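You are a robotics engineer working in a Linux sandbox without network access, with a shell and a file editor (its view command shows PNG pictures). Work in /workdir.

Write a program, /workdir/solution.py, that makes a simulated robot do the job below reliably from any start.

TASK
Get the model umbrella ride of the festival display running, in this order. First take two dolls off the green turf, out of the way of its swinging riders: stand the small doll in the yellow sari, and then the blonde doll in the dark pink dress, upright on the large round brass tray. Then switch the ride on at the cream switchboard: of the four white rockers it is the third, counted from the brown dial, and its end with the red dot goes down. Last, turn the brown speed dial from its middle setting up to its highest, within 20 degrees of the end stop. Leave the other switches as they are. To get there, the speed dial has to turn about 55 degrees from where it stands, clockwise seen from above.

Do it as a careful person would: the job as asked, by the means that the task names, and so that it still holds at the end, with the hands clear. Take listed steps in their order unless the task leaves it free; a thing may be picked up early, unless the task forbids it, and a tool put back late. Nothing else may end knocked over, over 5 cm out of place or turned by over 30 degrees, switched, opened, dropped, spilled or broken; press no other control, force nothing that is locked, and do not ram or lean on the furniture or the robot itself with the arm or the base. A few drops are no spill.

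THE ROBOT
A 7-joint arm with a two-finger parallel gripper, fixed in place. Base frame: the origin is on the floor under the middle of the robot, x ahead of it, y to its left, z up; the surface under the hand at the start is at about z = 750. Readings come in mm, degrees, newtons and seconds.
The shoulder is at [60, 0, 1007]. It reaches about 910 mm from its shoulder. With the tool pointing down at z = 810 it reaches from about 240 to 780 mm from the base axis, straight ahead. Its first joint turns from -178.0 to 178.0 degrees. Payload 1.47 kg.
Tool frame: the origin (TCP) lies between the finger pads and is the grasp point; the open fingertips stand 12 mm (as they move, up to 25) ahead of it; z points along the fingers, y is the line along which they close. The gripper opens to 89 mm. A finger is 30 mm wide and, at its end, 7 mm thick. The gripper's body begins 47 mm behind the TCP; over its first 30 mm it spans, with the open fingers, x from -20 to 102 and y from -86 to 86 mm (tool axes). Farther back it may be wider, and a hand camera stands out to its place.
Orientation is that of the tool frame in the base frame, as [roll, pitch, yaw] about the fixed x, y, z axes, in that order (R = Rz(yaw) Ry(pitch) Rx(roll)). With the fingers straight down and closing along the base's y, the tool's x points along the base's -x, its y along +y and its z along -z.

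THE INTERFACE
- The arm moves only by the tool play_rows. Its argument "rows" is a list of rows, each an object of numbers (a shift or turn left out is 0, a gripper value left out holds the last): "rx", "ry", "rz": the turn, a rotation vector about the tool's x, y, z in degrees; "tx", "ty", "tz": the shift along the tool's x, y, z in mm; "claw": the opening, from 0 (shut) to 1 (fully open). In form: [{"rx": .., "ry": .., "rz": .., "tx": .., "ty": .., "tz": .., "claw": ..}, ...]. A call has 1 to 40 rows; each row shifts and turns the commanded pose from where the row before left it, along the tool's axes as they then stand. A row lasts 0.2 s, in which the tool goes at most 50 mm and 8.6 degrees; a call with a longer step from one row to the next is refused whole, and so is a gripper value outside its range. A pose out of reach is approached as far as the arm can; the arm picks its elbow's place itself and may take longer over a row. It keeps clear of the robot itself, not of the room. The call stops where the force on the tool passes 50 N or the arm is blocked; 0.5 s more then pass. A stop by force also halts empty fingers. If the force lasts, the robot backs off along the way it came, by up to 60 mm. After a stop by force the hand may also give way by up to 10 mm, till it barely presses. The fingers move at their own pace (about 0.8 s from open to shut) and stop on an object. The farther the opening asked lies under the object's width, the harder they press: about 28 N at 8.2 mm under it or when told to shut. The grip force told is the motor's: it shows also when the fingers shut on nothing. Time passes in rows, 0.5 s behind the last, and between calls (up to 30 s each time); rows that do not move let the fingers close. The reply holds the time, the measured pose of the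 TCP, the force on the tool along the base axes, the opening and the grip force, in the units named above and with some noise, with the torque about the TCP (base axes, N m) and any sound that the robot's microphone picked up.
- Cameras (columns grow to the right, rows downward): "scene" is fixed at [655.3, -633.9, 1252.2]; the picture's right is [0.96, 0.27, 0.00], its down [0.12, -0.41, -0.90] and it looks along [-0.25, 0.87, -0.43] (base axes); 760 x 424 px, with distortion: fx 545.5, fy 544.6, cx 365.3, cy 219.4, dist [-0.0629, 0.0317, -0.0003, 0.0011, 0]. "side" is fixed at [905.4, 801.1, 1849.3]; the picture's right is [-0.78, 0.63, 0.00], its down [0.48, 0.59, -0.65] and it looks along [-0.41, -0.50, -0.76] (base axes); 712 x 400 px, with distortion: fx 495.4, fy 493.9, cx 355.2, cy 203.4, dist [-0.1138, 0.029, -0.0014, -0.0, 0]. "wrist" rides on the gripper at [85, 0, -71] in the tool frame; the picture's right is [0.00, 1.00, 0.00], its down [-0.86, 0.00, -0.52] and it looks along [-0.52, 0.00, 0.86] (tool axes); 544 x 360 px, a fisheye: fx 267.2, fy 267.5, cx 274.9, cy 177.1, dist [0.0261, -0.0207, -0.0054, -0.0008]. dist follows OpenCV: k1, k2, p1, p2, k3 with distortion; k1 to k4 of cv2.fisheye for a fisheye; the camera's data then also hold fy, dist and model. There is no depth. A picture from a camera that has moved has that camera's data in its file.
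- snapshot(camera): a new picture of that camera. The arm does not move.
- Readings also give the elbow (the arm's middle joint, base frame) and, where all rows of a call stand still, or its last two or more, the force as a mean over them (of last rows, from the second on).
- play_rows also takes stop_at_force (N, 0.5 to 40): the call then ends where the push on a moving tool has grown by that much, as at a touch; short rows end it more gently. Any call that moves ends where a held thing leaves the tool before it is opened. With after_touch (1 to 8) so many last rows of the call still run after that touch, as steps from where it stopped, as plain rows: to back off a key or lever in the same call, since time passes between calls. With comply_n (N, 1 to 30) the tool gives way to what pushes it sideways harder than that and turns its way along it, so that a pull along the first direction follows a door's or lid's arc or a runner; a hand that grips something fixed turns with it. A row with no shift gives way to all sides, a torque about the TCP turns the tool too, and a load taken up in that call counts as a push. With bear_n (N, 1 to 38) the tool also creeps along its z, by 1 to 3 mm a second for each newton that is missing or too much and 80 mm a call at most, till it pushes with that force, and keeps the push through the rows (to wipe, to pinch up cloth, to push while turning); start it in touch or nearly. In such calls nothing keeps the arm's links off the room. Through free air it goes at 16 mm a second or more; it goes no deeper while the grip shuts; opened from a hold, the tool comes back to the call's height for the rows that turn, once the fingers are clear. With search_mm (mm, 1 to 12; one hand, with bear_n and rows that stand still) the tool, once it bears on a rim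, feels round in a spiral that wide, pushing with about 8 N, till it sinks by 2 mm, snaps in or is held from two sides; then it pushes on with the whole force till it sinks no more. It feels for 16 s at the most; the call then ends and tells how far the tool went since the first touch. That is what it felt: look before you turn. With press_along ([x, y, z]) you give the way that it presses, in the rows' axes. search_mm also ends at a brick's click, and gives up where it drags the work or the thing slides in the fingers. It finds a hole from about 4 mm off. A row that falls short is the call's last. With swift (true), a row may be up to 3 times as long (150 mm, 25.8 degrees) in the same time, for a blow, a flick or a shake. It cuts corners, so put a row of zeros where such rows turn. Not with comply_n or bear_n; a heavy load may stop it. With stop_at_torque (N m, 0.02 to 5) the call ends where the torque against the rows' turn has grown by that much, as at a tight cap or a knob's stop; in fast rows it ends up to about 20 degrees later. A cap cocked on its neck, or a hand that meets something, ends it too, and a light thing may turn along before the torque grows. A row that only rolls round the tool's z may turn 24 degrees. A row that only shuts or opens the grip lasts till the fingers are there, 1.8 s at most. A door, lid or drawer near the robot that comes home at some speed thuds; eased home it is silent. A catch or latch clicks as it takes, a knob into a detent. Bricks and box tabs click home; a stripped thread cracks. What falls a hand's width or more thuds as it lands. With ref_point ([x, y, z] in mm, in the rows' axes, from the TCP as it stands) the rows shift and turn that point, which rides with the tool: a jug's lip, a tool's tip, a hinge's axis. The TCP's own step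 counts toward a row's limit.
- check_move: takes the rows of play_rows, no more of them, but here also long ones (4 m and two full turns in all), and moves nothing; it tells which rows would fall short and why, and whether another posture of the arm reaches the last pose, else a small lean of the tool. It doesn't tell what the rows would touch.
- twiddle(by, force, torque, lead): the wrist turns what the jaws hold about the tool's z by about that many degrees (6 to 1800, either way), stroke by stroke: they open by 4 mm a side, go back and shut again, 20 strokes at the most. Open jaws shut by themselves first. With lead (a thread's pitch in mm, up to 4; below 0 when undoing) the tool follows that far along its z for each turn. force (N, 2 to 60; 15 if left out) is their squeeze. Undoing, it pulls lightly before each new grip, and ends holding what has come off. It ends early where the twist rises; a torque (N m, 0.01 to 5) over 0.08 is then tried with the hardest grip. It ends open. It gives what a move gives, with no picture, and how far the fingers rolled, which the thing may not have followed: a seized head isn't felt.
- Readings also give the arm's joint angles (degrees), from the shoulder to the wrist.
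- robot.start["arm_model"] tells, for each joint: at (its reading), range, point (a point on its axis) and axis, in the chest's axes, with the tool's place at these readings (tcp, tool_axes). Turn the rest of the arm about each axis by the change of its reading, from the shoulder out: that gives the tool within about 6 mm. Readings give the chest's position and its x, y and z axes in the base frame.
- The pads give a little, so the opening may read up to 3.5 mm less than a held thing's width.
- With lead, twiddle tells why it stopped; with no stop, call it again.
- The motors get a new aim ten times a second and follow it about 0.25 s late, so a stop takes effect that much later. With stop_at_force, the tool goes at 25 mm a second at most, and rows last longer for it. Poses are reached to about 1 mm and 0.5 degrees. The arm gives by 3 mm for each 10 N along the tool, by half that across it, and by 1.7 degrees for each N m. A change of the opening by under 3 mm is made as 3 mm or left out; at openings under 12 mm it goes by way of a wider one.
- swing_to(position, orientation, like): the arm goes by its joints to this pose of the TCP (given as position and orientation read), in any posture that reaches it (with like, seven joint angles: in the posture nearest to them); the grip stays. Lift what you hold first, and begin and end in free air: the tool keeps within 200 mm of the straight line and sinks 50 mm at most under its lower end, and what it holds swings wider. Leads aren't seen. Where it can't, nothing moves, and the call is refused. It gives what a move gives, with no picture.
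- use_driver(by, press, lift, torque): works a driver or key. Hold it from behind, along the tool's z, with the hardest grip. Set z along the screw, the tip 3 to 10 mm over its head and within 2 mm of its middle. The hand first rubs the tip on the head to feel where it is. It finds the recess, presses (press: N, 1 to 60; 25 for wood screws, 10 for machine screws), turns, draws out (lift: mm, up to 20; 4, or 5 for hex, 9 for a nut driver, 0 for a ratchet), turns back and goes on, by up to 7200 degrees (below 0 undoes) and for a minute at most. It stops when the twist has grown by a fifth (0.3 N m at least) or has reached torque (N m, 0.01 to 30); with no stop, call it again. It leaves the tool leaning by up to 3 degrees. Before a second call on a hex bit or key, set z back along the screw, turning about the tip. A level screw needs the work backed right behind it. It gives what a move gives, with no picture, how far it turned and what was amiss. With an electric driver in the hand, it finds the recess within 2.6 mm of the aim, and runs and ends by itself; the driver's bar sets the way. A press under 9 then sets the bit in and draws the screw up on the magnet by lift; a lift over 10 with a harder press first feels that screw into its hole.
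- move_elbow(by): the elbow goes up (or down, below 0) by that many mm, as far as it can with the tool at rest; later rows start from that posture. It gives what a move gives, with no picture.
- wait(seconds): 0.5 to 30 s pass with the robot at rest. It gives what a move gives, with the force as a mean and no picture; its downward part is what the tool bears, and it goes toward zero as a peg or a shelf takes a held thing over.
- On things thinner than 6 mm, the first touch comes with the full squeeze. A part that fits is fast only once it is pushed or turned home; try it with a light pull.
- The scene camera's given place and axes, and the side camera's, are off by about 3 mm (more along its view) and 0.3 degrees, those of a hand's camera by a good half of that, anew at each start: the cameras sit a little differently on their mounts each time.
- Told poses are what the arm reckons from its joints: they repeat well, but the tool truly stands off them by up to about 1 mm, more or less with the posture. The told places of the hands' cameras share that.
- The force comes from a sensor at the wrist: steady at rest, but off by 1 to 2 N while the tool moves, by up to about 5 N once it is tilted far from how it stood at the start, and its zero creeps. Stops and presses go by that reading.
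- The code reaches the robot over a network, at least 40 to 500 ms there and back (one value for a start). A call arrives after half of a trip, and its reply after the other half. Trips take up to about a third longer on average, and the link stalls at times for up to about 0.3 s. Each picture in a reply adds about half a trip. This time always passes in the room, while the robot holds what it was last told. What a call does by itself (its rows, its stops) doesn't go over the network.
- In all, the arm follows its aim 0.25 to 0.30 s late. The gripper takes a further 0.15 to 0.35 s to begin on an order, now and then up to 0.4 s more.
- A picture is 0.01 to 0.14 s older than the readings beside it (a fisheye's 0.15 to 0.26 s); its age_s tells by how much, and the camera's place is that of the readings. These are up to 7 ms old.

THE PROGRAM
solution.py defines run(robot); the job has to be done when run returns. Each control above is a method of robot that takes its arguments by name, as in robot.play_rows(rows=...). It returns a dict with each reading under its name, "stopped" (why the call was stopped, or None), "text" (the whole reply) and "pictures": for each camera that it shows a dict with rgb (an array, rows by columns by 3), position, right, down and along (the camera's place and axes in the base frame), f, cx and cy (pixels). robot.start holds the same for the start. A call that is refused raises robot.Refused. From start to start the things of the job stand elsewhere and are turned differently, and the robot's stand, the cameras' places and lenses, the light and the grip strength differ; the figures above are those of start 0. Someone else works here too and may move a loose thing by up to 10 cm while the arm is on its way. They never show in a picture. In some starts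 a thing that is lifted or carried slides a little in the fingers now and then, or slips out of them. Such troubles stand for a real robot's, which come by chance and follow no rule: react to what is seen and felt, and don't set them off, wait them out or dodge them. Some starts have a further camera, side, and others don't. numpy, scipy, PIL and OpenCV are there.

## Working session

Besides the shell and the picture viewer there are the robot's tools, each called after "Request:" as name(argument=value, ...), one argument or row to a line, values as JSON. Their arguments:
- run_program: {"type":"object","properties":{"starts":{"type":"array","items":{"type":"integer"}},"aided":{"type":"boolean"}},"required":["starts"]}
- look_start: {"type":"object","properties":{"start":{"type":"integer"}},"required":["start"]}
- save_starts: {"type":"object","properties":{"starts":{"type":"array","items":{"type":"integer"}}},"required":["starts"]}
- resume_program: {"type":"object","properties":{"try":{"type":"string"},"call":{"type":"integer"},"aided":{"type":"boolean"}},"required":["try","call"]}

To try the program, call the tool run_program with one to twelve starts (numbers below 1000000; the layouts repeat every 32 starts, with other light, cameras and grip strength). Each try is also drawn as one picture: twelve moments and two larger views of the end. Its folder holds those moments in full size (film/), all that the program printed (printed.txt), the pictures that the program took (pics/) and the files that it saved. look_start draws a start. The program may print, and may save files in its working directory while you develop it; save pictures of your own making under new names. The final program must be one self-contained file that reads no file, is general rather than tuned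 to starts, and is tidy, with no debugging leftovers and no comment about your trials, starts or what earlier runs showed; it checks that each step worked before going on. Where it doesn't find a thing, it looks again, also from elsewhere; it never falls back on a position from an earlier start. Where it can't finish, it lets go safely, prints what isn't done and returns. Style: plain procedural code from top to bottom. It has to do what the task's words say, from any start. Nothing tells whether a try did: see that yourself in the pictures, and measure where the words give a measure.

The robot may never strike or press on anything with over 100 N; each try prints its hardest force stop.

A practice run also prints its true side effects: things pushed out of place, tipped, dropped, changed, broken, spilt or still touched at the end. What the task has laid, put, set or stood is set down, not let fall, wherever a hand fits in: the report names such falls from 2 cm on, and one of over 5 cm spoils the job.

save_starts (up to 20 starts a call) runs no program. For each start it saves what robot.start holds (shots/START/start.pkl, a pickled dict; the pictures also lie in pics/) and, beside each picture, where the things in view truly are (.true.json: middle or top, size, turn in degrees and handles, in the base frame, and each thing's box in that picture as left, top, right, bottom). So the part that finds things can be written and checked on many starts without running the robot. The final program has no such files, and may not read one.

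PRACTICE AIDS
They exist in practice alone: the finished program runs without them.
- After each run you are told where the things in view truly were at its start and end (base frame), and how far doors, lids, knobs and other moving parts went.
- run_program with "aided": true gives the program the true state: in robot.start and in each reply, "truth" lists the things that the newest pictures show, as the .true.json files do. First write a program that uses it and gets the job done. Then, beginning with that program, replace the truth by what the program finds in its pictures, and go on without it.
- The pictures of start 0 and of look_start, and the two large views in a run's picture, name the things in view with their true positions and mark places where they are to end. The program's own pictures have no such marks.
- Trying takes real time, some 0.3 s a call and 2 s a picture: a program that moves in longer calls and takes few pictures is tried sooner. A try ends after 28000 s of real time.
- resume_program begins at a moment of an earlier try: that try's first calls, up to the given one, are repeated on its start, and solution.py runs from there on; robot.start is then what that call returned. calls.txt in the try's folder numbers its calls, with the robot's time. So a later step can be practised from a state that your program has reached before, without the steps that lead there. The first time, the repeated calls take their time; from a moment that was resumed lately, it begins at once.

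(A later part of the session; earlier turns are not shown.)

Request:
run_program(
  starts=[1124,122,1153,1154,1157,1160,1163,1164,1167,1174],
  aided=true,
)

```text
start 1124: the program ran to its end; ended at 441 s after 279 calls; force stops 0; side effects: none; picture: runs/036_start1124/film.png
truly, at the start (base frame, mm): yellow sari doll middle [711.0, 444.0, 841.0], turned 100.0 degrees; large brass tray middle [357.0, -144.0, 760.0], turned -96.0 degrees; blonde doll middle [859.0, -115.0, 842.0], turned -80.0 degrees; umbrella switch middle [624.0, -282.0, 802.0], turned to -0.0 degrees (shut 0.0, open 24.0); speed dial middle [625.0, -443.0, 813.0], turned to 60.0 degrees (shut 0.0, open 120.0); sponge middle [350.0, -490.0, 766.0]; lights switch middle [625.0, -376.0, 802.0], turned to 24.0 degrees (shut 0.0, open 24.0)
truly, at the end (base frame, mm): yellow sari doll middle [356.0, -182.0, 839.0], turned 148.0 degrees; large brass tray middle [357.0, -144.0, 760.0], turned -96.0 degrees; blonde doll middle [397.0, -88.0, 840.0], turned -75.0 degrees; umbrella switch middle [625.0, -282.0, 802.0], turned to 24.0 degrees (shut 0.0, open 24.0); speed dial middle [625.0, -443.0, 813.0], turned to 114.7 degrees (shut 0.0, open 120.0); blonde doll's left arm middle [402.0, -110.0, 839.0], turned to 0.0 degrees (shut 0.0, open 130.0); blonde doll's right arm middle [374.0, -61.0, 846.0], turned to 48.0 degrees (shut 0.0, open 130.0); swing switch middle [624.0, -235.0, 802.0], turned to 0.0 degrees (shut 0.0, open 24.0); carousel switch middle [624.0, -329.0, 802.0], turned to -0.0 degrees (shut 0.0, open 24.0)
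truly, parts that move: umbrella switch turns from 0 (shut) to 24 (open) degrees: -0 at the start, -0 to 24 on the way, 24 at the end; speed dial turns from 0 (shut) to 120 (open) degrees: 60 at the start, 60 to 114.7 on the way, 114.7 at the end; lights switch turns from 0 (shut) to 24 (open) degrees: 24 at the start, 24 to 24 on the way, 24 at the end; swing switch turns from 0 (shut) to 24 (open) degrees: -0 at the start, -0 to -0 on the way, 0 at the end; umbrella ride canopy turns from 0 (shut) to 360 (open) degrees: -0 at the start, -0 to 2536.3 on the way, 2536.3 at the end; blue-frocked doll rider turns from -70 (shut) to 70 (open) degrees: -0 at the start, -0 to 3.2 on the way, 3.2 at the end; rose-frocked doll rider turns from -70 (shut) to 70 (open) degrees: -0 at the start, -1 to 3.2 on the way, 3.2 at the end; black-hatted doll rider turns from -70 (shut) to 70 (open) degrees: 0 at the start, 0 to 3.6 on the way, 3.6 at the end
The job is done.

start 122: the program ran to its end; ended at 607 s after 330 calls; force stops 0; side effects: none; picture: runs/036_start122/film.png
truly, at the start (base frame, mm): yellow sari doll middle [780.0, 304.0, 841.0], turned 48.0 degrees; large brass tray middle [380.0, -233.0, 760.0], turned 170.0 degrees; blonde doll middle [912.0, 26.0, 842.0], turned 86.0 degrees; umbrella switch middle [624.0, -282.0, 802.0], turned to -0.0 degrees (shut 0.0, open 24.0); speed dial middle [625.0, -443.0, 813.0], turned to 60.0 degrees (shut 0.0, open 120.0); sponge middle [350.0, -490.0, 766.0]; carousel switch middle [624.0, -329.0, 802.0], turned to -0.0 degrees (shut 0.0, open 24.0); lights switch middle [625.0, -376.0, 802.0], turned to 24.0 degrees (shut 0.0, open 24.0); swing switch middle [624.0, -235.0, 802.0],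 turned to -0.0 degrees (shut 0.0, open 24.0)
truly, at the end (base frame, mm): yellow sari doll middle [366.0, -273.0, 839.0], turned -67.0 degrees; large brass tray middle [380.0, -233.0, 760.0], turned 170.0 degrees; blonde doll middle [400.0, -177.0, 840.0], turned 119.0 degrees; umbrella switch middle [625.0, -282.0, 802.0], turned to 24.0 degrees (shut 0.0, open 24.0); speed dial middle [625.0, -443.0, 813.0], turned to 114.3 degrees (shut 0.0, open 120.0); blonde doll's right arm middle [427.0, -199.0, 843.0], turned to 37.0 degrees (shut 0.0, open 130.0); swing switch middle [624.0, -235.0, 802.0], turned to -0.0 degrees (shut 0.0, open 24.0); carousel switch middle [624.0, -329.0, 802.0], turned to -0.0 degrees (shut 0.0, open 24.0)
truly, parts that move: umbrella switch turns from 0 (shut) to 24 (open) degrees: -0 at the start, -0 to 24 on the way, 24 at the end; speed dial turns from 0 (shut) to 120 (open) degrees: 60 at the start, 60 to 114.3 on the way, 114.3 at the end; carousel switch turns from 0 (shut) to 24 (open) degrees: -0 at the start, -0 to -0 on the way, -0 at the end; lights switch turns from 0 (shut) to 24 (open) degrees: 24 at the start, 24 to 24 on the way, 24 at the end; swing switch turns from 0 (shut) to 24 (open) degrees: -0 at the start, -0 to -0 on the way, -0 at the end; canopy tassel turns from -60 (shut) to 60 (open) degrees: 0 at the start, 0 to 0 on the way, 0 at the end; umbrella ride canopy turns from 0 (shut) to 360 (open) degrees: -0 at the start, -0 to 3131.1 on the way, 3131.1 at the end; blue-frocked doll rider turns from -70 (shut) to 70 (open) degrees: -0 at the start, -0 to 3.5 on the way, 3.2 at the end
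The job is done.

start 1153: the program ran to its end; ended at 342 s after 224 calls; force stops 0; side effects: none; picture: runs/036_start1153/film.png
truly, at the start (base frame, mm): yellow sari doll middle [656.0, 614.0, 841.0], turned -142.0 degrees; large brass tray middle [317.0, 358.0, 760.0], turned 5.0 degrees; blonde doll middle [849.0, 289.0, 842.0], turned 164.0 degrees; umbrella switch middle [574.0, 68.0, 802.0], turned to -0.0 degrees (shut 0.0, open 24.0); speed dial middle [575.0, -93.0, 813.0], turned to 60.0 degrees (shut 0.0, open 120.0); small potted plant middle [525.0, 286.0, 825.0], turned -90.0 degrees; swing switch middle [575.0, 115.0, 802.0], turned to -0.0 degrees (shut 0.0, open 24.0); carousel switch middle [574.0, 21.0, 802.0], turned to -0.0 degrees (shut 0.0, open 24.0); lights switch middle [576.0, -26.0, 802.0], turned to 24.0 degrees (shut 0.0, open 24.0)
truly, at the end (base frame, mm): yellow sari doll middle [297.0, 392.0, 839.0], turned 169.0 degrees; large brass tray middle [317.0, 358.0, 760.0], turned 5.0 degrees; blonde doll middle [350.0, 302.0, 840.0], turned -61.0 degrees; umbrella switch middle [576.0, 68.0, 802.0], turned to 24.0 degrees (shut 0.0, open 24.0); speed dial middle [575.0, -93.0, 813.0], turned to 114.1 degrees (shut 0.0, open 120.0); lights switch middle [576.0, -26.0, 802.0], turned to 24.0 degrees (shut 0.0, open 24.0); carousel switch middle [574.0, 21.0, 802.0], turned to -0.0 degrees (shut 0.0, open 24.0); swing switch middle [575.0, 115.0, 802.0], turned to -0.0 degrees (shut 0.0, open 24.0)
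truly, parts that move: umbrella switch turns from 0 (shut) to 24 (open) degrees: -0 at the start, -0 to 24 on the way, 24 at the end; speed dial turns from 0 (shut) to 120 (open) degrees: 60 at the start, 60 to 114.1 on the way, 114.1 at the end; swing switch turns from 0 (shut) to 24 (open) degrees: -0 at the start, -0 to -0 on the way, -0 at the end; carousel switch turns from 0 (shut) to 24 (open) degrees: -0 at the start, -0 to -0 on the way, -0 at the end; lights switch turns from 0 (shut) to 24 (open) degrees: 24 at the start, 24 to 24 on the way, 24 at the end; spray bottle trigger turns from 0 (shut) to 20 (open) degrees: -0 at the start, -0 to -0 on the way, -0 at the end; umbrella ride canopy turns from 0 (shut) to 360 (open) degrees: -0 at the start, -0 to 1756.4 on the way, 1756.4 at the end; rose-frocked doll rider turns from -70 (shut) to 70 (open) degrees: -0 at the start, -0 to 3.2 on the way, 3.2 at the end
The job is done.

start 1154: the program ran to its end; ended at 464 s after 299 calls; force stops 0; side effects: none; picture: runs/036_start1154/film.png
truly, at the start (base frame, mm): yellow sari doll middle [622.0, 311.0, 841.0], turned -40.0 degrees; large brass tray middle [302.0, -194.0, 760.0], turned -93.0 degrees; blonde doll middle [883.0, -121.0, 842.0], turned -26.0 degrees; umbrella switch middle [574.0, -332.0, 802.0], turned to -0.0 degrees (shut 0.0, open 24.0); speed dial middle [575.0, -493.0, 813.0], turned to 60.0 degrees (shut 0.0, open 120.0); swing switch middle [574.0, -285.0, 802.0], turned to -0.0 degrees (shut 0.0, open 24.0); carousel switch middle [574.0, -379.0, 802.0], turned to -0.0 degrees (shut 0.0, open 24.0); lights switch middle [575.0, -426.0, 802.0], turned to 24.0 degrees (shut 0.0, open 24.0); sponge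 middle [300.0, -540.0, 766.0]
truly, at the end (base frame, mm): yellow sari doll middle [292.0, -236.0, 839.0], turned 164.0 degrees; large brass tray middle [302.0, -194.0, 760.0], turned -93.0 degrees; blonde doll middle [340.0, -134.0, 840.0], turned 82.0 degrees; umbrella switch middle [575.0, -332.0, 802.0], turned to 24.0 degrees (shut 0.0, open 24.0); speed dial middle [575.0, -493.0, 813.0], turned to 114.2 degrees (shut 0.0, open 120.0); blonde doll's right arm middle [351.0, -169.0, 847.0], turned to 51.6 degrees (shut 0.0, open 130.0); swing switch middle [574.0, -285.0, 802.0], turned to -0.0 degrees (shut 0.0, open 24.0); carousel switch middle [574.0, -379.0, 802.0], turned to -0.0 degrees (shut 0.0, open 24.0); lights switch middle [575.0, -426.0, 802.0], turned to 24.0 degrees (shut 0.0, open 24.0)
truly, parts that move: umbrella switch turns from 0 (shut) to 24 (open) degrees: -0 at the start, -0 to 24 on the way, 24 at the end; speed dial turns from 0 (shut) to 120 (open) degrees: 60 at the start, 60 to 114.2 on the way, 114.2 at the end; swing switch turns from 0 (shut) to 24 (open) degrees: -0 at the start, -0 to -0 on the way, -0 at the end; carousel switch turns from 0 (shut) to 24 (open) degrees: -0 at the start, -0 to -0 on the way, -0 at the end; lights switch turns from 0 (shut) to 24 (open) degrees: 24 at the start, 24 to 24 on the way, 24 at the end; canopy tassel turns from -60 (shut) to 60 (open) degrees: 0 at the start, 0 to 0 on the way, 0 at the end; umbrella ride canopy turns from 0 (shut) to 360 (open) degrees: -0 at the start, -0 to 2610.1 on the way, 2610.1 at the end; rose-frocked doll rider turns from -70 (shut) to 70 (open) degrees: -0 at the start, -0.1 to 3.2 on the way, 3.2 at the end
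The job is done.

start 1157: the program ran to its end; ended at 639 s after 391 calls; force stops 0; side effects: none; picture: runs/036_start1157/film.png
truly, at the start (base frame, mm): yellow sari doll middle [559.0, 419.0, 841.0], turned 75.0 degrees; large brass tray middle [312.0, 386.0, 760.0], turned 154.0 degrees; blonde doll middle [864.0, 61.0, 842.0], turned 170.0 degrees; umbrella switch middle [574.0, 18.0, 802.0], turned to -0.0 degrees (shut 0.0, open 24.0); speed dial middle [575.0, -143.0, 813.0], turned to 60.0 degrees (shut 0.0, open 120.0); swing switch middle [574.0, 65.0, 802.0], turned to -0.0 degrees (shut 0.0, open 24.0); carousel switch middle [574.0, -29.0, 802.0], turned to -0.0 degrees (shut 0.0, open 24.0); lights switch middle [576.0, -76.0, 802.0], turned to 24.0 degrees (shut 0.0, open 24.0); small potted plant middle [658.0, 236.0, 825.0], turned -90.0 degrees; sponge middle [300.0, -190.0, 766.0]
truly, at the end (base frame, mm): yellow sari doll middle [261.0, 419.0, 844.0], turned 66.0 degrees; large brass tray middle [312.0, 386.0, 760.0], turned 154.0 degrees; blonde doll middle [331.0, 412.0, 840.0], turned 177.0 degrees; umbrella switch middle [576.0, 18.0, 802.0], turned to 24.0 degrees (shut 0.0, open 24.0); speed dial middle [575.0, -143.0, 813.0], turned to 114.1 degrees (shut 0.0, open 120.0); lights switch middle [576.0, -76.0, 802.0], turned to 24.0 degrees (shut 0.0, open 24.0); carousel switch middle [574.0, -29.0, 802.0], turned to -0.0 degrees (shut 0.0, open 24.0); swing switch middle [574.0, 65.0, 802.0], turned to -0.0 degrees (shut 0.0, open 24.0)
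truly, parts that move: umbrella switch turns from 0 (shut) to 24 (open) degrees: -0 at the start, -0 to 24 on the way, 24 at the end; speed dial turns from 0 (shut) to 120 (open) degrees: 60 at the start, 59.9 to 114.3 on the way, 114.1 at the end; swing switch turns from 0 (shut) to 24 (open) degrees: -0 at the start, -0 to -0 on the way, -0 at the end; carousel switch turns from 0 (shut) to 24 (open) degrees: -0 at the start, -0 to -0 on the way, -0 at the end; lights switch turns from 0 (shut) to 24 (open) degrees: 24 at the start, 24 to 24 on the way, 24 at the end; umbrella ride canopy turns from 0 (shut) to 360 (open) degrees: -0 at the start, -0 to 2295.8 on the way, 2295.8 at the end; blue-frocked doll rider turns from -70 (shut) to 70 (open) degrees: -0 at the start, -0 to 5.4 on the way, 3.2 at the end; rose-frocked doll rider turns from -70 (shut) to 70 (open) degrees: -0 at the start, -0 to 5.1 on the way, 3.2 at the end
The job is done.

start 1160: the program ran to its end; ended at 704 s after 395 calls; force stops 0; side effects: none; picture: runs/036_start1160/film.png
truly, at the start (base frame, mm): yellow sari doll middle [731.0, 301.0, 841.0], turned 54.0 degrees; large brass tray middle [315.0, -129.0, 760.0], turned -144.0 degrees; blonde doll middle [786.0, -168.0, 842.0], turned -31.0 degrees; umbrella switch middle [574.0, -332.0, 802.0], turned to -0.0 degrees (shut 0.0, open 24.0); speed dial middle [575.0, -493.0, 813.0], turned to 60.0 degrees (shut 0.0, open 120.0); small potted plant middle [573.0, 26.0, 825.0], turned -90.0 degrees; umbrella ride canopy middle [812.0, 119.0, 1041.0], turned to -0.0 degrees (shut 0.0, open 360.0); rose-frocked doll rider middle [756.0, 78.0, 868.0], turned to -0.0 degrees (shut -70.0, open 70.0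); blonde doll's right arm middle [749.0, -166.0, 851.0], turned to 62.0 degrees (shut 0.0, open 130.0); swing switch middle [574.0, -285.0, 802.0], turned to -0.0 degrees (shut 0.0, open 24.0); blue-frocked doll rider middle [756.0, 159.0, 868.0], turned to -0.0 degrees (shut -70.0, open 70.0)
truly, at the end (base frame, mm): yellow sari doll middle [310.0, -182.0, 839.0], turned -162.0 degrees; large brass tray middle [315.0, -129.0, 760.0], turned -144.0 degrees; blonde doll middle [320.0, -82.0, 840.0], turned 119.0 degrees; umbrella switch middle [575.0, -332.0, 802.0], turned to 24.0 degrees (shut 0.0, open 24.0); speed dial middle [575.0, -493.0, 813.0], turned to 115.4 degrees (shut 0.0, open 120.0); blonde doll's right arm middle [350.0, -103.0, 846.0], turned to 51.1 degrees (shut 0.0, open 130.0); blonde doll's left arm middle [311.0, -62.0, 839.0], turned to 0.0 degrees (shut 0.0, open 130.0); swing switch middle [574.0, -285.0, 802.0], turned to -0.0 degrees (shut 0.0, open 24.0); carousel switch middle [574.0, -379.0, 802.0], turned to -0.0 degrees (shut 0.0, open 24.0); lights switch middle [575.0, -426.0, 802.0], turned to 24.0 degrees (shut 0.0, open 24.0)
truly, parts that move: umbrella switch turns from 0 (shut) to 24 (open) degrees: -0 at the start, -0 to 24 on the way, 24 at the end; speed dial turns from 0 (shut) to 120 (open) degrees: 60 at the start, 60 to 115.4 on the way, 115.4 at the end; umbrella ride canopy turns from 0 (shut) to 360 (open) degrees: -0 at the start, -0 to 3257.8 on the way, 3257.8 at the end; rose-frocked doll rider turns from -70 (shut) to 70 (open) degrees: -0 at the start, -0 to 8.2 on the way, 3.2 at the end; blonde doll's right arm turns from 0 (shut) to 130 (open) degrees: 62 at the start, 51.1 to 62 on the way, 51.1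 at the end; swing switch turns from 0 (shut) to 24 (open) degrees: -0 at the start, -0 to -0 on the way, -0 at the end; blue-frocked doll rider turns from -70 (shut) to 70 (open) degrees: -0 at the start, -0 to 8.4 on the way, 3.2 at the end; carousel switch turns from 0 (shut) to 24 (open) degrees: -0 at the start, -0 to -0 on the way, -0 at the end
The job is done.

start 1163: the program ran to its end; ended at 1234 s after 894 calls; force stops 1, the hardest at 50 N; side effects: doll sari tipped; doll sari on the floor; doll sari was dropped, not set down; picture: runs/036_start1163/film.png
truly, at the start (base frame, mm): yellow sari doll middle [683.0, 171.0, 841.0], turned 97.0 degrees; large brass tray middle [337.0, 98.0, 760.0], turned -122.0 degrees; blonde doll middle [893.0, -22.0, 842.0], turned 71.0 degrees; umbrella switch middle [574.0, -332.0, 802.0], turned to -0.0 degrees (shut 0.0, open 24.0); speed dial middle [575.0, -493.0, 813.0], turned to 60.0 degrees (shut 0.0, open 120.0); small potted plant middle [573.0, 53.0, 825.0], turned -90.0 degrees; umbrella ride canopy middle [812.0, 119.0, 1041.0], turned to -0.0 degrees (shut 0.0, open 360.0); rose-frocked doll rider middle [756.0, 78.0, 868.0], turned to -0.0 degrees (shut -70.0, open 70.0)
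truly, at the end (base frame, mm): yellow sari doll middle [72.0, -320.0, 30.0], turned -159.0 degrees; large brass tray middle [337.0, 98.0, 760.0], turned -122.0 degrees; blonde doll middle [254.0, -188.0, 836.0], turned 33.0 degrees; umbrella switch middle [574.0, -332.0, 802.0], turned to -0.0 degrees (shut 0.0, open 24.0); speed dial middle [575.0, -493.0, 813.0], turned to 60.0 degrees (shut 0.0, open 120.0)
truly, parts that move: umbrella switch turns from 0 (shut) to 24 (open) degrees: -0 at the start, -0 to -0 on the way, -0 at the end; speed dial turns from 0 (shut) to 120 (open) degrees: 60 at the start, 60 to 60 on the way, 60 at the end; umbrella ride canopy turns from 0 (shut) to 360 (open) degrees: -0 at the start, -0 to -0 on the way, -0 at the end; rose-frocked doll rider turns from -70 (shut) to 70 (open) degrees: -0 at the start, -0 to -0 on the way, -0 at the end; swing switch turns from 0 (shut) to 24 (open) degrees: -0 at the start, -0 to -0 on the way, -0 at the end; carousel switch turns from 0 (shut) to 24 (open) degrees: -0 at the start, -0 to -0 on the way, -0 at the end; canopy tassel turns from -60 (shut) to 60 (open) degrees: 0 at the start, 0 to 0 on the way, 0 at the end; blue-frocked doll rider turns from -70 (shut) to 70 (open) degrees: -0 at the start, -0 to -0 on the way, -0 at the end
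While standing the blonde doll on the tray: the doll in the yellow sari would not stand on the tray.
While standing the blonde doll on the tray: the doll in the yellow sari would not stand on the tray.
While standing the blonde doll on the tray: the doll in the yellow sari would not stand on the tray.
While standing the blonde doll on the tray: the doll in the yellow sari would not stand on the tray.
Not done: standing the blonde doll on the tray; switching the ride on; turning the dial up; taking the hand clear.

start 1164: the program ran to its end; ended at 558 s after 350 calls; force stops 0; side effects: none; picture: runs/036_start1164/film.png
truly, at the start (base frame, mm): yellow sari doll middle [653.0, 468.0, 841.0], turned -121.0 degrees; large brass tray middle [300.0, 200.0, 760.0], turned 102.0 degrees; blonde doll middle [917.0, -96.0, 842.0], turned -158.0 degrees; umbrella switch middle [574.0, -132.0, 802.0], turned to -0.0 degrees (shut 0.0, open 24.0); speed dial middle [575.0, -293.0, 813.0], turned to 60.0 degrees (shut 0.0, open 120.0); sponge middle [300.0, -340.0, 766.0]; lights switch middle [575.0, -226.0, 802.0], turned to 24.0 degrees (shut 0.0, open 24.0); carousel switch middle [574.0, -179.0, 802.0], turned to -0.0 degrees (shut 0.0, open 24.0); swing switch middle [574.0, -85.0, 802.0], turned to -0.0 degrees (shut 0.0, open 24.0)
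truly, at the end (base frame, mm): yellow sari doll middle [320.0, 256.0, 839.0], turned -52.0 degrees; large brass tray middle [300.0, 200.0, 760.0], turned 102.0 degrees; blonde doll middle [318.0, 158.0, 840.0], turned 10.0 degrees; umbrella switch middle [575.0, -132.0, 802.0], turned to 24.0 degrees (shut 0.0, open 24.0); speed dial middle [575.0, -293.0, 813.0], turned to 115.3 degrees (shut 0.0, open 120.0); carousel switch middle [574.0, -179.0, 802.0], turned to -0.0 degrees (shut 0.0, open 24.0); lights switch middle [575.0, -226.0, 802.0], turned to 23.9 degrees (shut 0.0, open 24.0); swing switch middle [574.0, -85.0, 802.0], turned to -0.0 degrees (shut 0.0, open 24.0)
truly, parts that move: umbrella switch turns from 0 (shut) to 24 (open) degrees: -0 at the start, -0 to 24 on the way, 24 at the end; speed dial turns from 0 (shut) to 120 (open) degrees: 60 at the start, 60 to 115.3 on the way, 115.3 at the end; lights switch turns from 0 (shut) to 24 (open) degrees: 24 at the start, 23.9 to 24 on the way, 23.9 at the end; carousel switch turns from 0 (shut) to 24 (open) degrees: -0 at the start, -0 to -0 on the way, -0 at the end; swing switch turns from 0 (shut) to 24 (open) degrees: -0 at the start, -0 to -0 on the way, -0 at the end; spray bottle trigger turns from 0 (shut) to 20 (open) degrees: -0 at the start, -0 to -0 on the way, -0 at the end; canopy tassel turns from -60 (shut) to 60 (open) degrees: 0 at the start, 0 to 1.9 on the way, 1.9 at the end; umbrella ride canopy turns from 0 (shut) to 360 (open) degrees: -0 at the start, -0 to 2519.4 on the way, 2519.4 at the end
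The job is done.

start 1167: the program ran to its end; ended at 386 s after 234 calls; force stops 0; side effects: none; picture: runs/036_start1167/film.png
truly, at the start (base frame, mm): yellow sari doll middle [534.0, 639.0, 841.0], turned -57.0 degrees; large brass tray middle [379.0, 242.0, 760.0], turned 88.0 degrees; blonde doll middle [803.0, 123.0, 842.0], turned 18.0 degrees; umbrella switch middle [574.0, 68.0, 802.0], turned to -0.0 degrees (shut 0.0, open 24.0); speed dial middle [575.0, -93.0, 813.0], turned to 60.0 degrees (shut 0.0, open 120.0); small potted plant middle [573.0, 422.0, 825.0], turned -90.0 degrees
truly, at the end (base frame, mm): yellow sari doll middle [366.0, 295.0, 839.0], turned -132.0 degrees; large brass tray middle [379.0, 242.0, 760.0], turned 88.0 degrees; blonde doll middle [390.0, 195.0, 840.0], turned 56.0 degrees; umbrella switch middle [576.0, 68.0, 802.0], turned to 24.0 degrees (shut 0.0, open 24.0); speed dial middle [575.0, -93.0, 813.0], turned to 114.2 degrees (shut 0.0, open 120.0); lights switch middle [576.0, -26.0, 802.0], turned to 24.0 degrees (shut 0.0, open 24.0); carousel switch middle [574.0, 21.0, 802.0], turned to -0.0 degrees (shut 0.0, open 24.0); blonde doll's right arm middle [385.0, 160.0, 846.0], turned to 47.3 degrees (shut 0.0, open 130.0); swing switch middle [575.0, 115.0, 802.0], turned to -0.0 degrees (shut 0.0, open 24.0); blonde doll's left arm middle [405.0, 212.0, 839.0], turned to 4.9 degrees (shut 0.0, open 130.0)
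truly, parts that move: umbrella switch turns from 0 (shut) to 24 (open) degrees: -0 at the start, -0 to 24 on the way, 24 at the end; speed dial turns from 0 (shut) to 120 (open) degrees: 60 at the start, 59.8 to 114.2 on the way, 114.2 at the end; spray bottle trigger turns from 0 (shut) to 20 (open) degrees: -0 at the start, -0 to -0 on the way, -0 at the end; lights switch turns from 0 (shut) to 24 (open) degrees: 24 at the start, 24 to 24 on the way, 24 at the end; carousel switch turns from 0 (shut) to 24 (open) degrees: -0 at the start, -0 to -0 on the way, -0 at the end; swing switch turns from 0 (shut) to 24 (open) degrees: -0 at the start, -0 to -0 on the way, -0 at the end; blonde doll's right arm turns from 0 (shut) to 130 (open) degrees: 62 at the start, 47.3 to 62 on the way, 47.3 at the end; umbrella ride canopy turns from 0 (shut) to 360 (open) degrees: -0 at the start, -0 to 1842.7 on the way, 1842.7 at the end
The job is done.

start 1174: the program ran to its end; ended at 2223 s after 1616 calls; force stops 0; side effects: doll pink tipped; doll sari tipped; picture: runs/036_start1174/film.png
truly, at the start (base frame, mm): yellow sari doll middle [653.0, 310.0, 841.0], turned 163.0 degrees; large brass tray middle [333.0, -47.0, 760.0], turned 132.0 degrees; blonde doll middle [844.0, -164.0, 842.0], turned 35.0 degrees; umbrella switch middle [574.0, -232.0, 802.0], turned to -0.0 degrees (shut 0.0, open 24.0); speed dial middle [575.0, -393.0, 813.0], turned to 60.0 degrees (shut 0.0, open 120.0); lights switch middle [576.0, -326.0, 802.0], turned to 24.0 degrees (shut 0.0, open 24.0); carousel switch middle [574.0, -279.0, 802.0], turned to -0.0 degrees (shut 0.0, open 24.0); swing switch middle [574.0, -185.0, 802.0], turned to -0.0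 degrees (shut 0.0, open 24.0); sponge middle [300.0, -440.0, 766.0]; ride switchboard cord middle [569.0, -574.0, 765.0]; small potted plant middle [573.0, 26.0, 825.0], turned -90.0 degrees; ride switchboard plug middle [596.0, -670.0, 835.0], turned -90.0 degrees
truly, at the end (base frame, mm): yellow sari doll middle [461.0, 350.0, 781.0], turned -89.0 degrees; large brass tray middle [330.0, -51.0, 760.0], turned 132.0 degrees; blonde doll middle [331.0, 276.0, 779.0], turned -180.0 degrees; umbrella switch middle [574.0, -232.0, 802.0], turned to -0.0 degrees (shut 0.0, open 24.0); speed dial middle [575.0, -393.0, 813.0], turned to 60.0 degrees (shut 0.0, open 120.0); blonde doll's left arm middle [309.0, 276.0, 773.0], turned to 14.2 degrees (shut 0.0, open 130.0); blonde doll's right arm middle [363.0, 277.0, 771.0], turned to 21.3 degrees (shut 0.0, open 130.0)
truly, parts that move: umbrella switch turns from 0 (shut) to 24 (open) degrees: -0 at the start, -0 to -0 on the way, -0 at the end; speed dial turns from 0 (shut) to 120 (open) degrees: 60 at the start, 60 to 60 on the way, 60 at the end; lights switch turns from 0 (shut) to 24 (open) degrees: 24 at the start, 24 to 24 on the way, 24 at the end; carousel switch turns from 0 (shut) to 24 (open) degrees: -0 at the start, -0 to -0 on the way, 0 at the end; swing switch turns from 0 (shut) to 24 (open) degrees: -0 at the start, -0 to -0 on the way, -0 at the end; canopy tassel turns from -60 (shut) to 60 (open) degrees: 0 at the start, 0 to 0 on the way, 0 at the end; umbrella ride canopy turns from 0 (shut) to 360 (open) degrees: -0 at the start, -0 to -0 on the way, -0 at the end; rose-frocked doll rider turns from -70 (shut) to 70 (open) degrees: -0 at the start, -0 to -0 on the way, -0 at the end
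While standing the blonde doll on the tray: the doll in the yellow sari would not stand on the tray.
While standing the blonde doll on the tray: the doll in the yellow sari would not stand on the tray.
While standing the blonde doll on the tray: the doll in the yellow sari would not stand on the tray.
While standing the blonde doll on the tray: the doll in the yellow sari would not stand on the tray.
Not done: standing the blonde doll on the tray; switching the ride on; turning the dial up; taking the hand clear.
```

```bash
cd /workdir && ls runs | tail -15 && wc -l dev/src/*.py && for k in 1157 1163 1174; do echo "=== $k"; grep -E "DROPPED|take ->|RAISED|plan_grasps|set_down|sighting|stands_on_tray" runs/036_start$k/log.txt | cut -c1-220 | head -50; done
```

```text
035_start1126
035_start1130
035_start1134
035_start1139
035_start90
036_start1124
036_start1153
036_start1154
036_start1157
036_start1160
036_start1163
036_start1164
036_start1167
036_start1174
036_start122
   90 dev/src/a_head.py
  197 dev/src/b_arm.py
  509 dev/src/c_see.py
  260 dev/src/d_plan.py
  625 dev/src/e_task.py
 1681 total
=== 1157
  28.6   sighting -> pose([561, 421, 841] y74 t0 q1.83 tot11634) [ye 559,419,756 y75 t0]
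  28.6   sighting -> pose([868, 62, 841] y175 t0 q1.98 tot20607) [bl 864,61,756 y170 t0]
  54.8     plan_grasps -> grasp(z132 up0 az30 tilt40 S) [ye 559,419,756 y75 t0]
  63.9     sighting -> pose([560, 420, 841] y80 t0 q1.79 tot8967) [ye 559,419,756 y75 t0]
  66.6     sighting -> pose([561, 419, 841] y82 t0 q1.80 tot19829) [ye 559,419,756 y75 t0]
  87.6 take -> True tcp[559, 423, 925] w31.7 g22.2 J[32, 20, 7, 114, -45, 9, 49] [ye 560,420,793 y79 t2]
  94.6   DROPPED the doll in the yellow sari at [560. 423. 929.]
 103.1 set_down -> None tcp[515, 397, 989] w88.9 g0.1 J[29, 5, 11, 123, -32, 14, 38] [ye 626,375,743 y73 t37]
 114.9 sighting -> pose([626, 378, 843] y85 t47 q1.75 tot16466) [ye 626,375,743 y73 t37]
 121.2 sighting -> pose([627, 377, 844] y88 t42 q1.84 tot25176) [ye 626,375,743 y73 t37]
 121.2     plan_grasps -> grasp(z88 up0 az-46 tilt50 R) [ye 626,375,743 y73 t37]
 128.9     sighting -> pose([627, 376, 845] y81 t42 q1.96 tot47880) [ye 626,375,743 y73 t37]
 132.8     sighting -> pose([627, 375, 846] y71 t42 q1.98 tot81041) [ye 626,375,743 y73 t37]
 152.1 take -> True tcp[631, 378, 886] w39.2 g24.3 J[73, 60, -45, 66, -14, 66, 98] [ye 645,376,776 y74 t44]
 174.2 set_down -> None tcp[444, 253, 896] w88.9 g0.0 J[98, 38, -55, 105, -13, 78, 123] [ye 477,131,722 y9 t95]
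 188.2 sighting -> pose([482, 130, 784] y7 t99 q1.76 tot13222) [ye 477,131,722 y9 t95]
 199.4 sighting -> pose([483, 131, 783] y7 t100 q1.75 tot19578) [ye 477,131,722 y9 t95]
 199.4     plan_grasps -> grasp(z88 up0 az-63 tilt10 R) [ye 477,131,722 y9 t95]
 206.2     sighting -> pose([480, 131, 783] y7 t100 q1.83 tot42272) [ye 477,131,722 y9 t95]
 210.1     sighting -> pose([480, 130, 783] y6 t100 q1.97 tot79526) [ye 477,131,722 y9 t95]
 235.4 take -> True tcp[484, 128, 820] w41.0 g21.1 J[31, 8, -11, 135, -14, 36, 95] [ye 477,126,753 y4 t97]
 254.3 set_down -> None tcp[501, 251, 871] w88.9 g0.1 J[41, 18, -9, 110, -6, 58, 129] [ye 502,238,720 y-19 t98]
 263.8 sighting -> pose([504, 238, 788] y-18 t101 q1.57 tot12720) [ye 502,238,720 y-19 t98]
 263.8     plan_grasps -> grasp(z132 up6 az254 tilt-30 S) [ye 502,238,720 y-19 t98]
 277.0     sighting -> pose([506, 236, 788] y-28 t102 q1.82 tot26614) [ye 502,238,720 y-19 t98]
 281.1     sighting -> pose([505, 236, 788] y-27 t102 q1.83 tot42816) [ye 502,238,720 y-19 t98]
 304.9 take -> True tcp[496, 190, 824] w19.4 g28.3 J[35, 9, -17, 137, 62, 31, 71] [ye 500,239,747 y-24 t104]
 327.4 set_down -> None tcp[231, 460, 943] w88.9 g0.0 J[90, 38, -7, 76, -28, 107, 145] [ye 260,420,748 y72 t18]
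 342.9 sighting -> pose([276, 412, 839] y57 t0 q1.15 tot9068) [ye 260,420,748 y72 t18]
 365.3     plan_grasps -> grasp(z145 up0 az14 tilt40 S) [bl 864,61,756 y170 t0]
 369.8     sighting -> pose([866, 62, 841] y169 t0 q1.94 tot11364) [bl 864,61,756 y170 t0]
 372.6     sighting -> pose([866, 61, 841] y172 t0 q1.88 tot25853) [bl 864,61,756 y170 t0]
 392.3 take -> True tcp[873, 59, 939] w58.3 g24.4 J[12, 51, -15, 64, 34, 30, -32] [bl 864,60,794 y170 t1]
 403.8   DROPPED the blonde doll at [ 540.   31. 1007.]
 411.6 set_down -> None tcp[540, -21, 1068] w88.9 g0.0 J[-22, 7, 1, 98, 37, 92, -115] [bl 402,46,729 y-103 t92]
 420.7 sighting -> pose([406, 47, 779] y-103 t91 q1.59 tot14470) [bl 402,46,729 y-103 t92]
 426.8 sighting -> pose([408, 48, 779] y-103 t91 q1.56 tot20305) [bl 402,46,729 y-103 t92]
 426.8     plan_grasps -> grasp(z52 up0 az-14 tilt0 R) [bl 402,46,729 y-103 t92]
 435.2     sighting -> pose([408, 46, 779] y-103 t92 q1.45 tot35025) [bl 402,46,729 y-103 t92]
 438.9     sighting -> pose([407, 45, 778] y-102 t92 q1.38 tot54218) [bl 402,46,729 y-103 t92]
 455.9 take -> True tcp[440, 39, 817] w61.9 g27.3 J[-32, -2, 38, 147, 2, 34, 19] [bl 402,47,766 y-103 t92]
 475.4 set_down -> None tcp[502, 273, 865] w88.6 g0.1 J[-13, 24, 49, 113, -22, 53, -29] [bl 491,236,727 y-15 t95]
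 486.0 sighting -> pose([494, 238, 787] y-15 t97 q1.47 tot13489) [bl 491,236,727 y-15 t95]
 486.0 sighting -> pose([270, 414, 839] y62 t0 q1.17 tot4757) [ye 260,420,748 y72 t18]
 486.0     plan_grasps -> grasp(z145 up0 az244 tilt-20 S) [bl 491,236,727 y-15 t95]
 501.0     sighting -> pose([492, 237, 783] y-12 t98 q1.57 tot27885) [bl 491,236,727 y-15 t95]
 504.5     sighting -> pose([491, 236, 783] y-12 t98 q1.65 tot48941) [bl 491,236,727 y-15 t95]
 519.8 take -> True tcp[468, 180, 818] w68.8 g27.7 J[38, 5, -15, 143, 40, 22, 102] [bl 490,237,765 y-16 t94]
 551.3 set_down -> None tcp[374, 346, 924] w88.9 g0.1 J[-4, 50, 28, 98, -127, -70, 52] [bl 331,412,754 y177 t0]
 568.6 sighting -> pose([334, 413, 839] y176 t0 q1.23 tot8506) [bl 331,412,754 y177 t0]
=== 1163
  26.0   sighting -> pose([682, 174, 841] y99 t0 q1.95 tot14167) [ye 683,171,756 y97 t0]
  26.0   sighting -> pose([891, -20, 841] y72 t0 q1.64 tot16262) [bl 893,-22,756 y71 t0]
  52.8     plan_grasps -> grasp(z132 up0 az-14 tilt50 S) [ye 683,171,756 y97 t0]
  62.8     sighting -> pose([685, 172, 841] y89 t0 q2.12 tot11813) [ye 683,171,756 y97 t0]
  65.5     sighting -> pose([684, 172, 841] y92 t0 q2.17 tot26099) [ye 683,171,756 y97 t0]
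  81.7 take -> True tcp[682, 175, 927] w20.3 g28.2 J[15, 20, 4, 112, -83, 26, 104] [ye 692,162,787 y127 t13]
  88.3   DROPPED the doll in the yellow sari at [683. 175. 928.]
  96.5 set_down -> None tcp[622, 190, 980] w88.4 g0.2 J[18, 6, 6, 122, -74, 30, 98] [ye 693,190,756 y126 t0]
 104.9 sighting -> pose([694, 192, 841] y121 t0 q2.07 tot15674) [ye 693,190,756 y126 t0]
 104.9     plan_grasps -> grasp(z132 up0 az-33 tilt60 S) [ye 693,190,756 y126 t0]
 111.5     sighting -> pose([694, 192, 841] y119 t0 q2.11 tot27694) [ye 693,190,756 y126 t0]
 114.5     sighting -> pose([692, 190, 841] y108 t0 q2.13 tot43632) [ye 693,190,756 y126 t0]
 138.8 take -> True tcp[690, 193, 926] w22.9 g26.0 J[20, 28, 11, 102, -85, 55, 120] [ye 692,186,793 y114 t1]
 158.6 set_down -> None tcp[318, 218, 928] w88.4 g0.2 J[43, 15, 23, 117, -36, 104, 156] [ye 330,141,754 y62 t0]
 166.7 sighting -> pose([328, 142, 839] y48 t0 q1.87 tot13749) [ye 330,141,754 y62 t0]
 184.2     plan_grasps -> grasp(z145 up0 az38 tilt50 S) [bl 893,-22,756 y71 t0]
 188.9     sighting -> pose([890, -20, 841] y72 t0 q2.09 tot12931) [bl 893,-22,756 y71 t0]
 191.4     sighting -> pose([890, -20, 841] y72 t0 q2.13 tot30039) [bl 893,-22,756 y71 t0]
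 208.6 take -> True tcp[886, -27, 939] w59.6 g27.4 J[-9, 59, 0, 49, 50, 45, -75] [bl 892,-19,792 y64 t3]
 215.5   DROPPED the blonde doll at [813. -72. 943.]
 223.8 set_down -> None tcp[772, -116, 993] w88.7 g0.1 J[-22, 38, 2, 73, 54, 60, -93] [bl 696,-128,739 y113 t88]
 232.5 sighting -> pose([697, -122, 793] y109 t82 q1.79 tot16146) [bl 696,-128,739 y113 t88]
 244.5 sighting -> pose([698, -122, 789] y111 t88 q1.81 tot23175) [bl 696,-128,739 y113 t88]
 244.5     plan_grasps -> grasp(z145 up0 az216 tilt-10 S) [bl 696,-128,739 y113 t88]
 259.6     sighting -> pose([698, -126, 788] y111 t88 q1.74 tot38968) [bl 696,-128,739 y113 t88]
 264.1     sighting -> pose([697, -128, 789] y112 t88 q1.80 tot64556) [bl 696,-128,739 y113 t88]
 278.8 take -> True tcp[644, -158, 823] w67.7 g27.2 J[-12, 31, -6, 100, 16, 43, 116] [bl 697,-130,775 y113 t87]
 322.3 set_down -> None tcp[307, -220, 924] w88.4 g0.1 J[-13, 39, -27, 91, -4, 124, 141] [bl 254,-188,750 y33 t0]
 340.6 sighting -> pose([256, -188, 839] y32 t0 q1.09 tot8882) [bl 254,-188,750 y33 t0]
 340.6 sighting -> pose([364, 9, 855] y90 t14 q1.08 tot6682) [ye 330,141,754 y62 t0]
 356.5 sighting -> pose([275, 0, 855] y90 t69 q1.42 tot8084) [ye 330,141,754 y62 t0]
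 367.8 sighting -> pose([372, 105, 811] y-131 t119 q1.15 tot8855) [ye 330,141,754 y62 t0]
 378.3 sighting -> pose([327, 145, 835] y37 t0 q1.88 tot14269) [ye 330,141,754 y62 t0]
 411.2     plan_grasps -> grasp(z132 up0 az139 tilt40 S) [ye 330,141,754 y62 t0]
 421.9     sighting -> pose([324, 140, 835] y59 t0 q1.76 tot21559) [ye 330,141,754 y62 t0]
 425.1     sighting -> pose([324, 140, 835] y60 t0 q1.74 tot31366) [ye 330,141,754 y62 t0]
 452.8 take -> True tcp[323, 143, 920] w20.9 g24.7 J[4, -9, 2, 138, 29, 82, -145] [ye 334,133,792 y82 t3]
 484.5 set_down -> None tcp[-16, -174, 949] w88.7 g0.0 J[-25, -93, -66, 136, -32, 121, -98] [ye 72,-320,-34 y-159 t97]
 500.3 sighting -> None [ye 72,-320,-34 y-159 t97]
 511.4 sighting -> None [ye 72,-320,-34 y-159 t97]
 522.1 sighting -> None [ye 72,-320,-34 y-159 t97]
 551.2 sighting -> pose([330, 61, 833] y142 t41 q1.22 tot6493) [ye 72,-320,-34 y-159 t97]
 551.2     plan_grasps -> grasp(z132 up0 az231 tilt30 S) [ye 72,-320,-34 y-159 t97]
 565.0     sighting -> pose([281, 68, 870] y107 t43 q1.14 tot16016) [ye 72,-320,-34 y-159 t97]
 565.0 take -> False tcp[342, 98, 980] w88.7 g0.0 J[28, -10, 1, 126, -11, 93, 160] [ye 72,-320,-34 y-159 t97]
 580.5 sighting -> pose([308, 141, 856] y-61 t31 q1.22 tot9742) [ye 72,-320,-34 y-159 t97]
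 590.0 sighting -> pose([317, 135, 843] y-137 t60 q0.91 tot10999) [ye 72,-320,-34 y-159 t97]
 590.0     plan_grasps -> grasp(z132 up0 az-7 tilt-30 S) [ye 72,-320,-34 y-159 t97]
 597.5     sighting -> pose([316, 139, 841] y37 t39 q0.68 tot10316) [ye 72,-320,-34 y-159 t97]
 601.1     sighting -> pose([318, 128, 818] y-34 t44 q0.51 tot11860) [ye 72,-320,-34 y-159 t97]
=== 1174
  36.9   sighting -> pose([652, 312, 841] y163 t0 q1.97 tot12026) [ye 653,310,756 y163 t0]
  36.9   sighting -> pose([843, -162, 841] y35 t0 q2.06 tot19345) [bl 844,-164,756 y35 t0]
  67.3     plan_grasps -> grasp(z132 up0 az-12 tilt40 S) [ye 653,310,756 y163 t0]
  80.0     sighting -> pose([651, 310, 841] y153 t0 q1.90 tot8210) [ye 653,310,756 y163 t0]
  83.7     sighting -> pose([651, 311, 841] y159 t0 q1.86 tot17731) [ye 653,310,756 y163 t0]
 104.7 take -> True tcp[648, 311, 927] w29.3 g25.0 J[35, 25, -1, 101, -51, 35, 84] [ye 653,306,794 y160 t2]
 129.8 set_down -> None tcp[380, 41, 950] w88.7 g0.1 J[34, -3, -9, 126, -24, 90, 149] [ye 358,-9,754 y48 t0]
 140.6 sighting -> pose([359, -8, 839] y50 t0 q1.90 tot13927) [ye 358,-9,754 y48 t0]
 168.5     plan_grasps -> grasp(z145 up0 az28 tilt40 S) [bl 844,-164,756 y35 t0]
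 182.8     sighting -> pose([842, -164, 841] y35 t0 q1.84 tot9892) [bl 844,-164,756 y35 t0]
 186.6     sighting -> pose([842, -164, 841] y35 t0 q1.90 tot24125) [bl 844,-164,756 y35 t0]
 208.6 take -> True tcp[835, -167, 939] w58.7 g26.5 J[-18, 52, -1, 57, 40, 48, -67] [bl 844,-163,792 y35 t2]
 220.0   DROPPED the blonde doll at [ 589. -258. 1004.]
 229.1 set_down -> None tcp[565, -304, 1064] w88.7 g0.1 J[-48, 30, 2, 67, 37, 95, -108] [bl 343,-310,729 y92 t92]
 246.8 sighting -> None [bl 343,-310,729 y92 t92]
 254.1 sighting -> None [bl 343,-310,729 y92 t92]
 262.4 sighting -> None [bl 343,-310,729 y92 t92]
 300.2 sighting -> pose([342, -308, 779] y93 t92 q1.30 tot3870) [bl 343,-310,729 y92 t92] cpu6
 300.2     plan_grasps -> grasp(z145 up0 az-12 tilt-10 S) [bl 343,-310,729 y92 t92]
 313.2     sighting -> pose([342, -310, 783] y93 t92 q1.75 tot21871) [bl 343,-310,729 y92 t92]
 319.0     sighting -> pose([341, -310, 780] y93 t92 q1.84 tot44672) [bl 343,-310,729 y92 t92]
 338.8 take -> True tcp[402, -314, 821] w67.3 g27.4 J[-29, 17, -12, 120, -1, 52, -28] [bl 342,-311,766 y91 t91]
 383.7 set_down -> None tcp[329, -10, 910] w88.7 g0.1 J[-31, 24, -14, 133, 47, 113, -154] [bl 336,190,747 y169 t89]
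 394.6 sighting -> pose([315, -84, 793] y77 t97 q1.57 tot9126) [bl 336,190,747 y169 t89]
 407.4 sighting -> pose([320, -69, 802] y75 t82 q0.82 tot8554) [bl 336,190,747 y169 t89]
 407.4 sighting -> pose([440, 94, 790] y173 t103 q1.25 tot12719) [ye 439,93,726 y-162 t99]
 428.8 sighting -> pose([340, -5, 824] y117 t48 q1.80 tot10262) [ye 439,93,726 y-162 t99]
 441.2 sighting -> pose([361, -9, 791] y-74 t83 q1.04 tot8947) [ye 439,93,726 y-162 t99]
 512.0     plan_grasps -> grasp(z132 up0 az30 tilt0 S) [ye 439,93,726 y-162 t99]
 520.0     sighting -> pose([364, -3, 811] y-73 t107 q1.23 tot26217) [ye 439,93,726 y-162 t99]
 520.0 take -> False tcp[405, 4, 928] w88.7 g0.0 J[-14, -22, 14, 145, 6, 56, -35] [ye 439,93,726 y-162 t99]
 532.5 sighting -> pose([401, -14, 835] y18 t0 q0.95 tot6376) [ye 439,93,726 y-162 t99]
 532.5     plan_grasps -> grasp(z132 up0 az258 tilt40 S) [ye 439,93,726 y-162 t99]
 541.8     sighting -> pose([398, -18, 835] y21 t0 q1.27 tot13552) [ye 439,93,726 y-162 t99]
 546.1     sighting -> pose([390, -26, 835] y5 t0 q1.33 tot19799) [ye 439,93,726 y-162 t99]
 579.2 take -> False tcp[403, 25, 944] w88.7 g0.0 J[-62, -38, 78, 132, -1, 73, 110] [ye 439,93,726 y-162 t99]
 594.5 sighting -> pose([406, -18, 856] y19 t13 q1.00 tot6998) [ye 439,93,726 y-162 t99]
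 594.5     plan_grasps -> grasp(z132 up0 az96 tilt40 S) [ye 439,93,726 y-162 t99]
 602.5     sighting -> pose([390, -41, 801] y178 t68 q0.70 tot7134) [ye 439,93,726 y-162 t99]
 602.5 take -> False tcp[426, -107, 1001] w88.7 g0.2 J[-35, 1, 0, 114, 29, 94, -137] [ye 439,93,726 y-162 t99]
 614.5 sighting -> pose([400, -95, 835] y-142 t0 q1.18 tot5251) [ye 439,93,726 y-162 t99]
 628.4 sighting -> pose([397, -38, 834] y-32 t17 q0.83 tot8339) [ye 439,93,726 y-162 t99]
 628.4     plan_grasps -> grasp(z132 up0 az254 tilt40 S) [ye 439,93,726 y-162 t99]
 635.5     sighting -> pose([374, -47, 810] y67 t55 q1.14 tot16242) [ye 439,93,726 y-162 t99]
 635.5 take -> False tcp[411, 43, 980] w88.7 g0.0 J[25, -3, 1, 122, -28, 91, 140] [ye 439,93,726 y-162 t99]
 647.2 sighting -> pose([360, -26, 787] y-64 t92 q1.20 tot8634) [ye 439,93,726 y-162 t99]
 647.2     plan_grasps -> grasp(z132 up0 az203 tilt20 R) [ye 439,93,726 y-162 t99]
 658.0     sighting -> pose([378, -42, 791] y-49 t112 q1.38 tot19438) [ye 439,93,726 y-162 t99]
 658.0 take -> False tcp[445, -23, 911] w88.7 g0.0 J[6, 3, -5, 122, -8, 74, 161] [ye 439,93,726 y-162 t99]
 676.9 sighting -> pose([368, -32, 783] y-54 t99 q1.31 tot8683) [ye 439,93,726 y-162 t99]
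```

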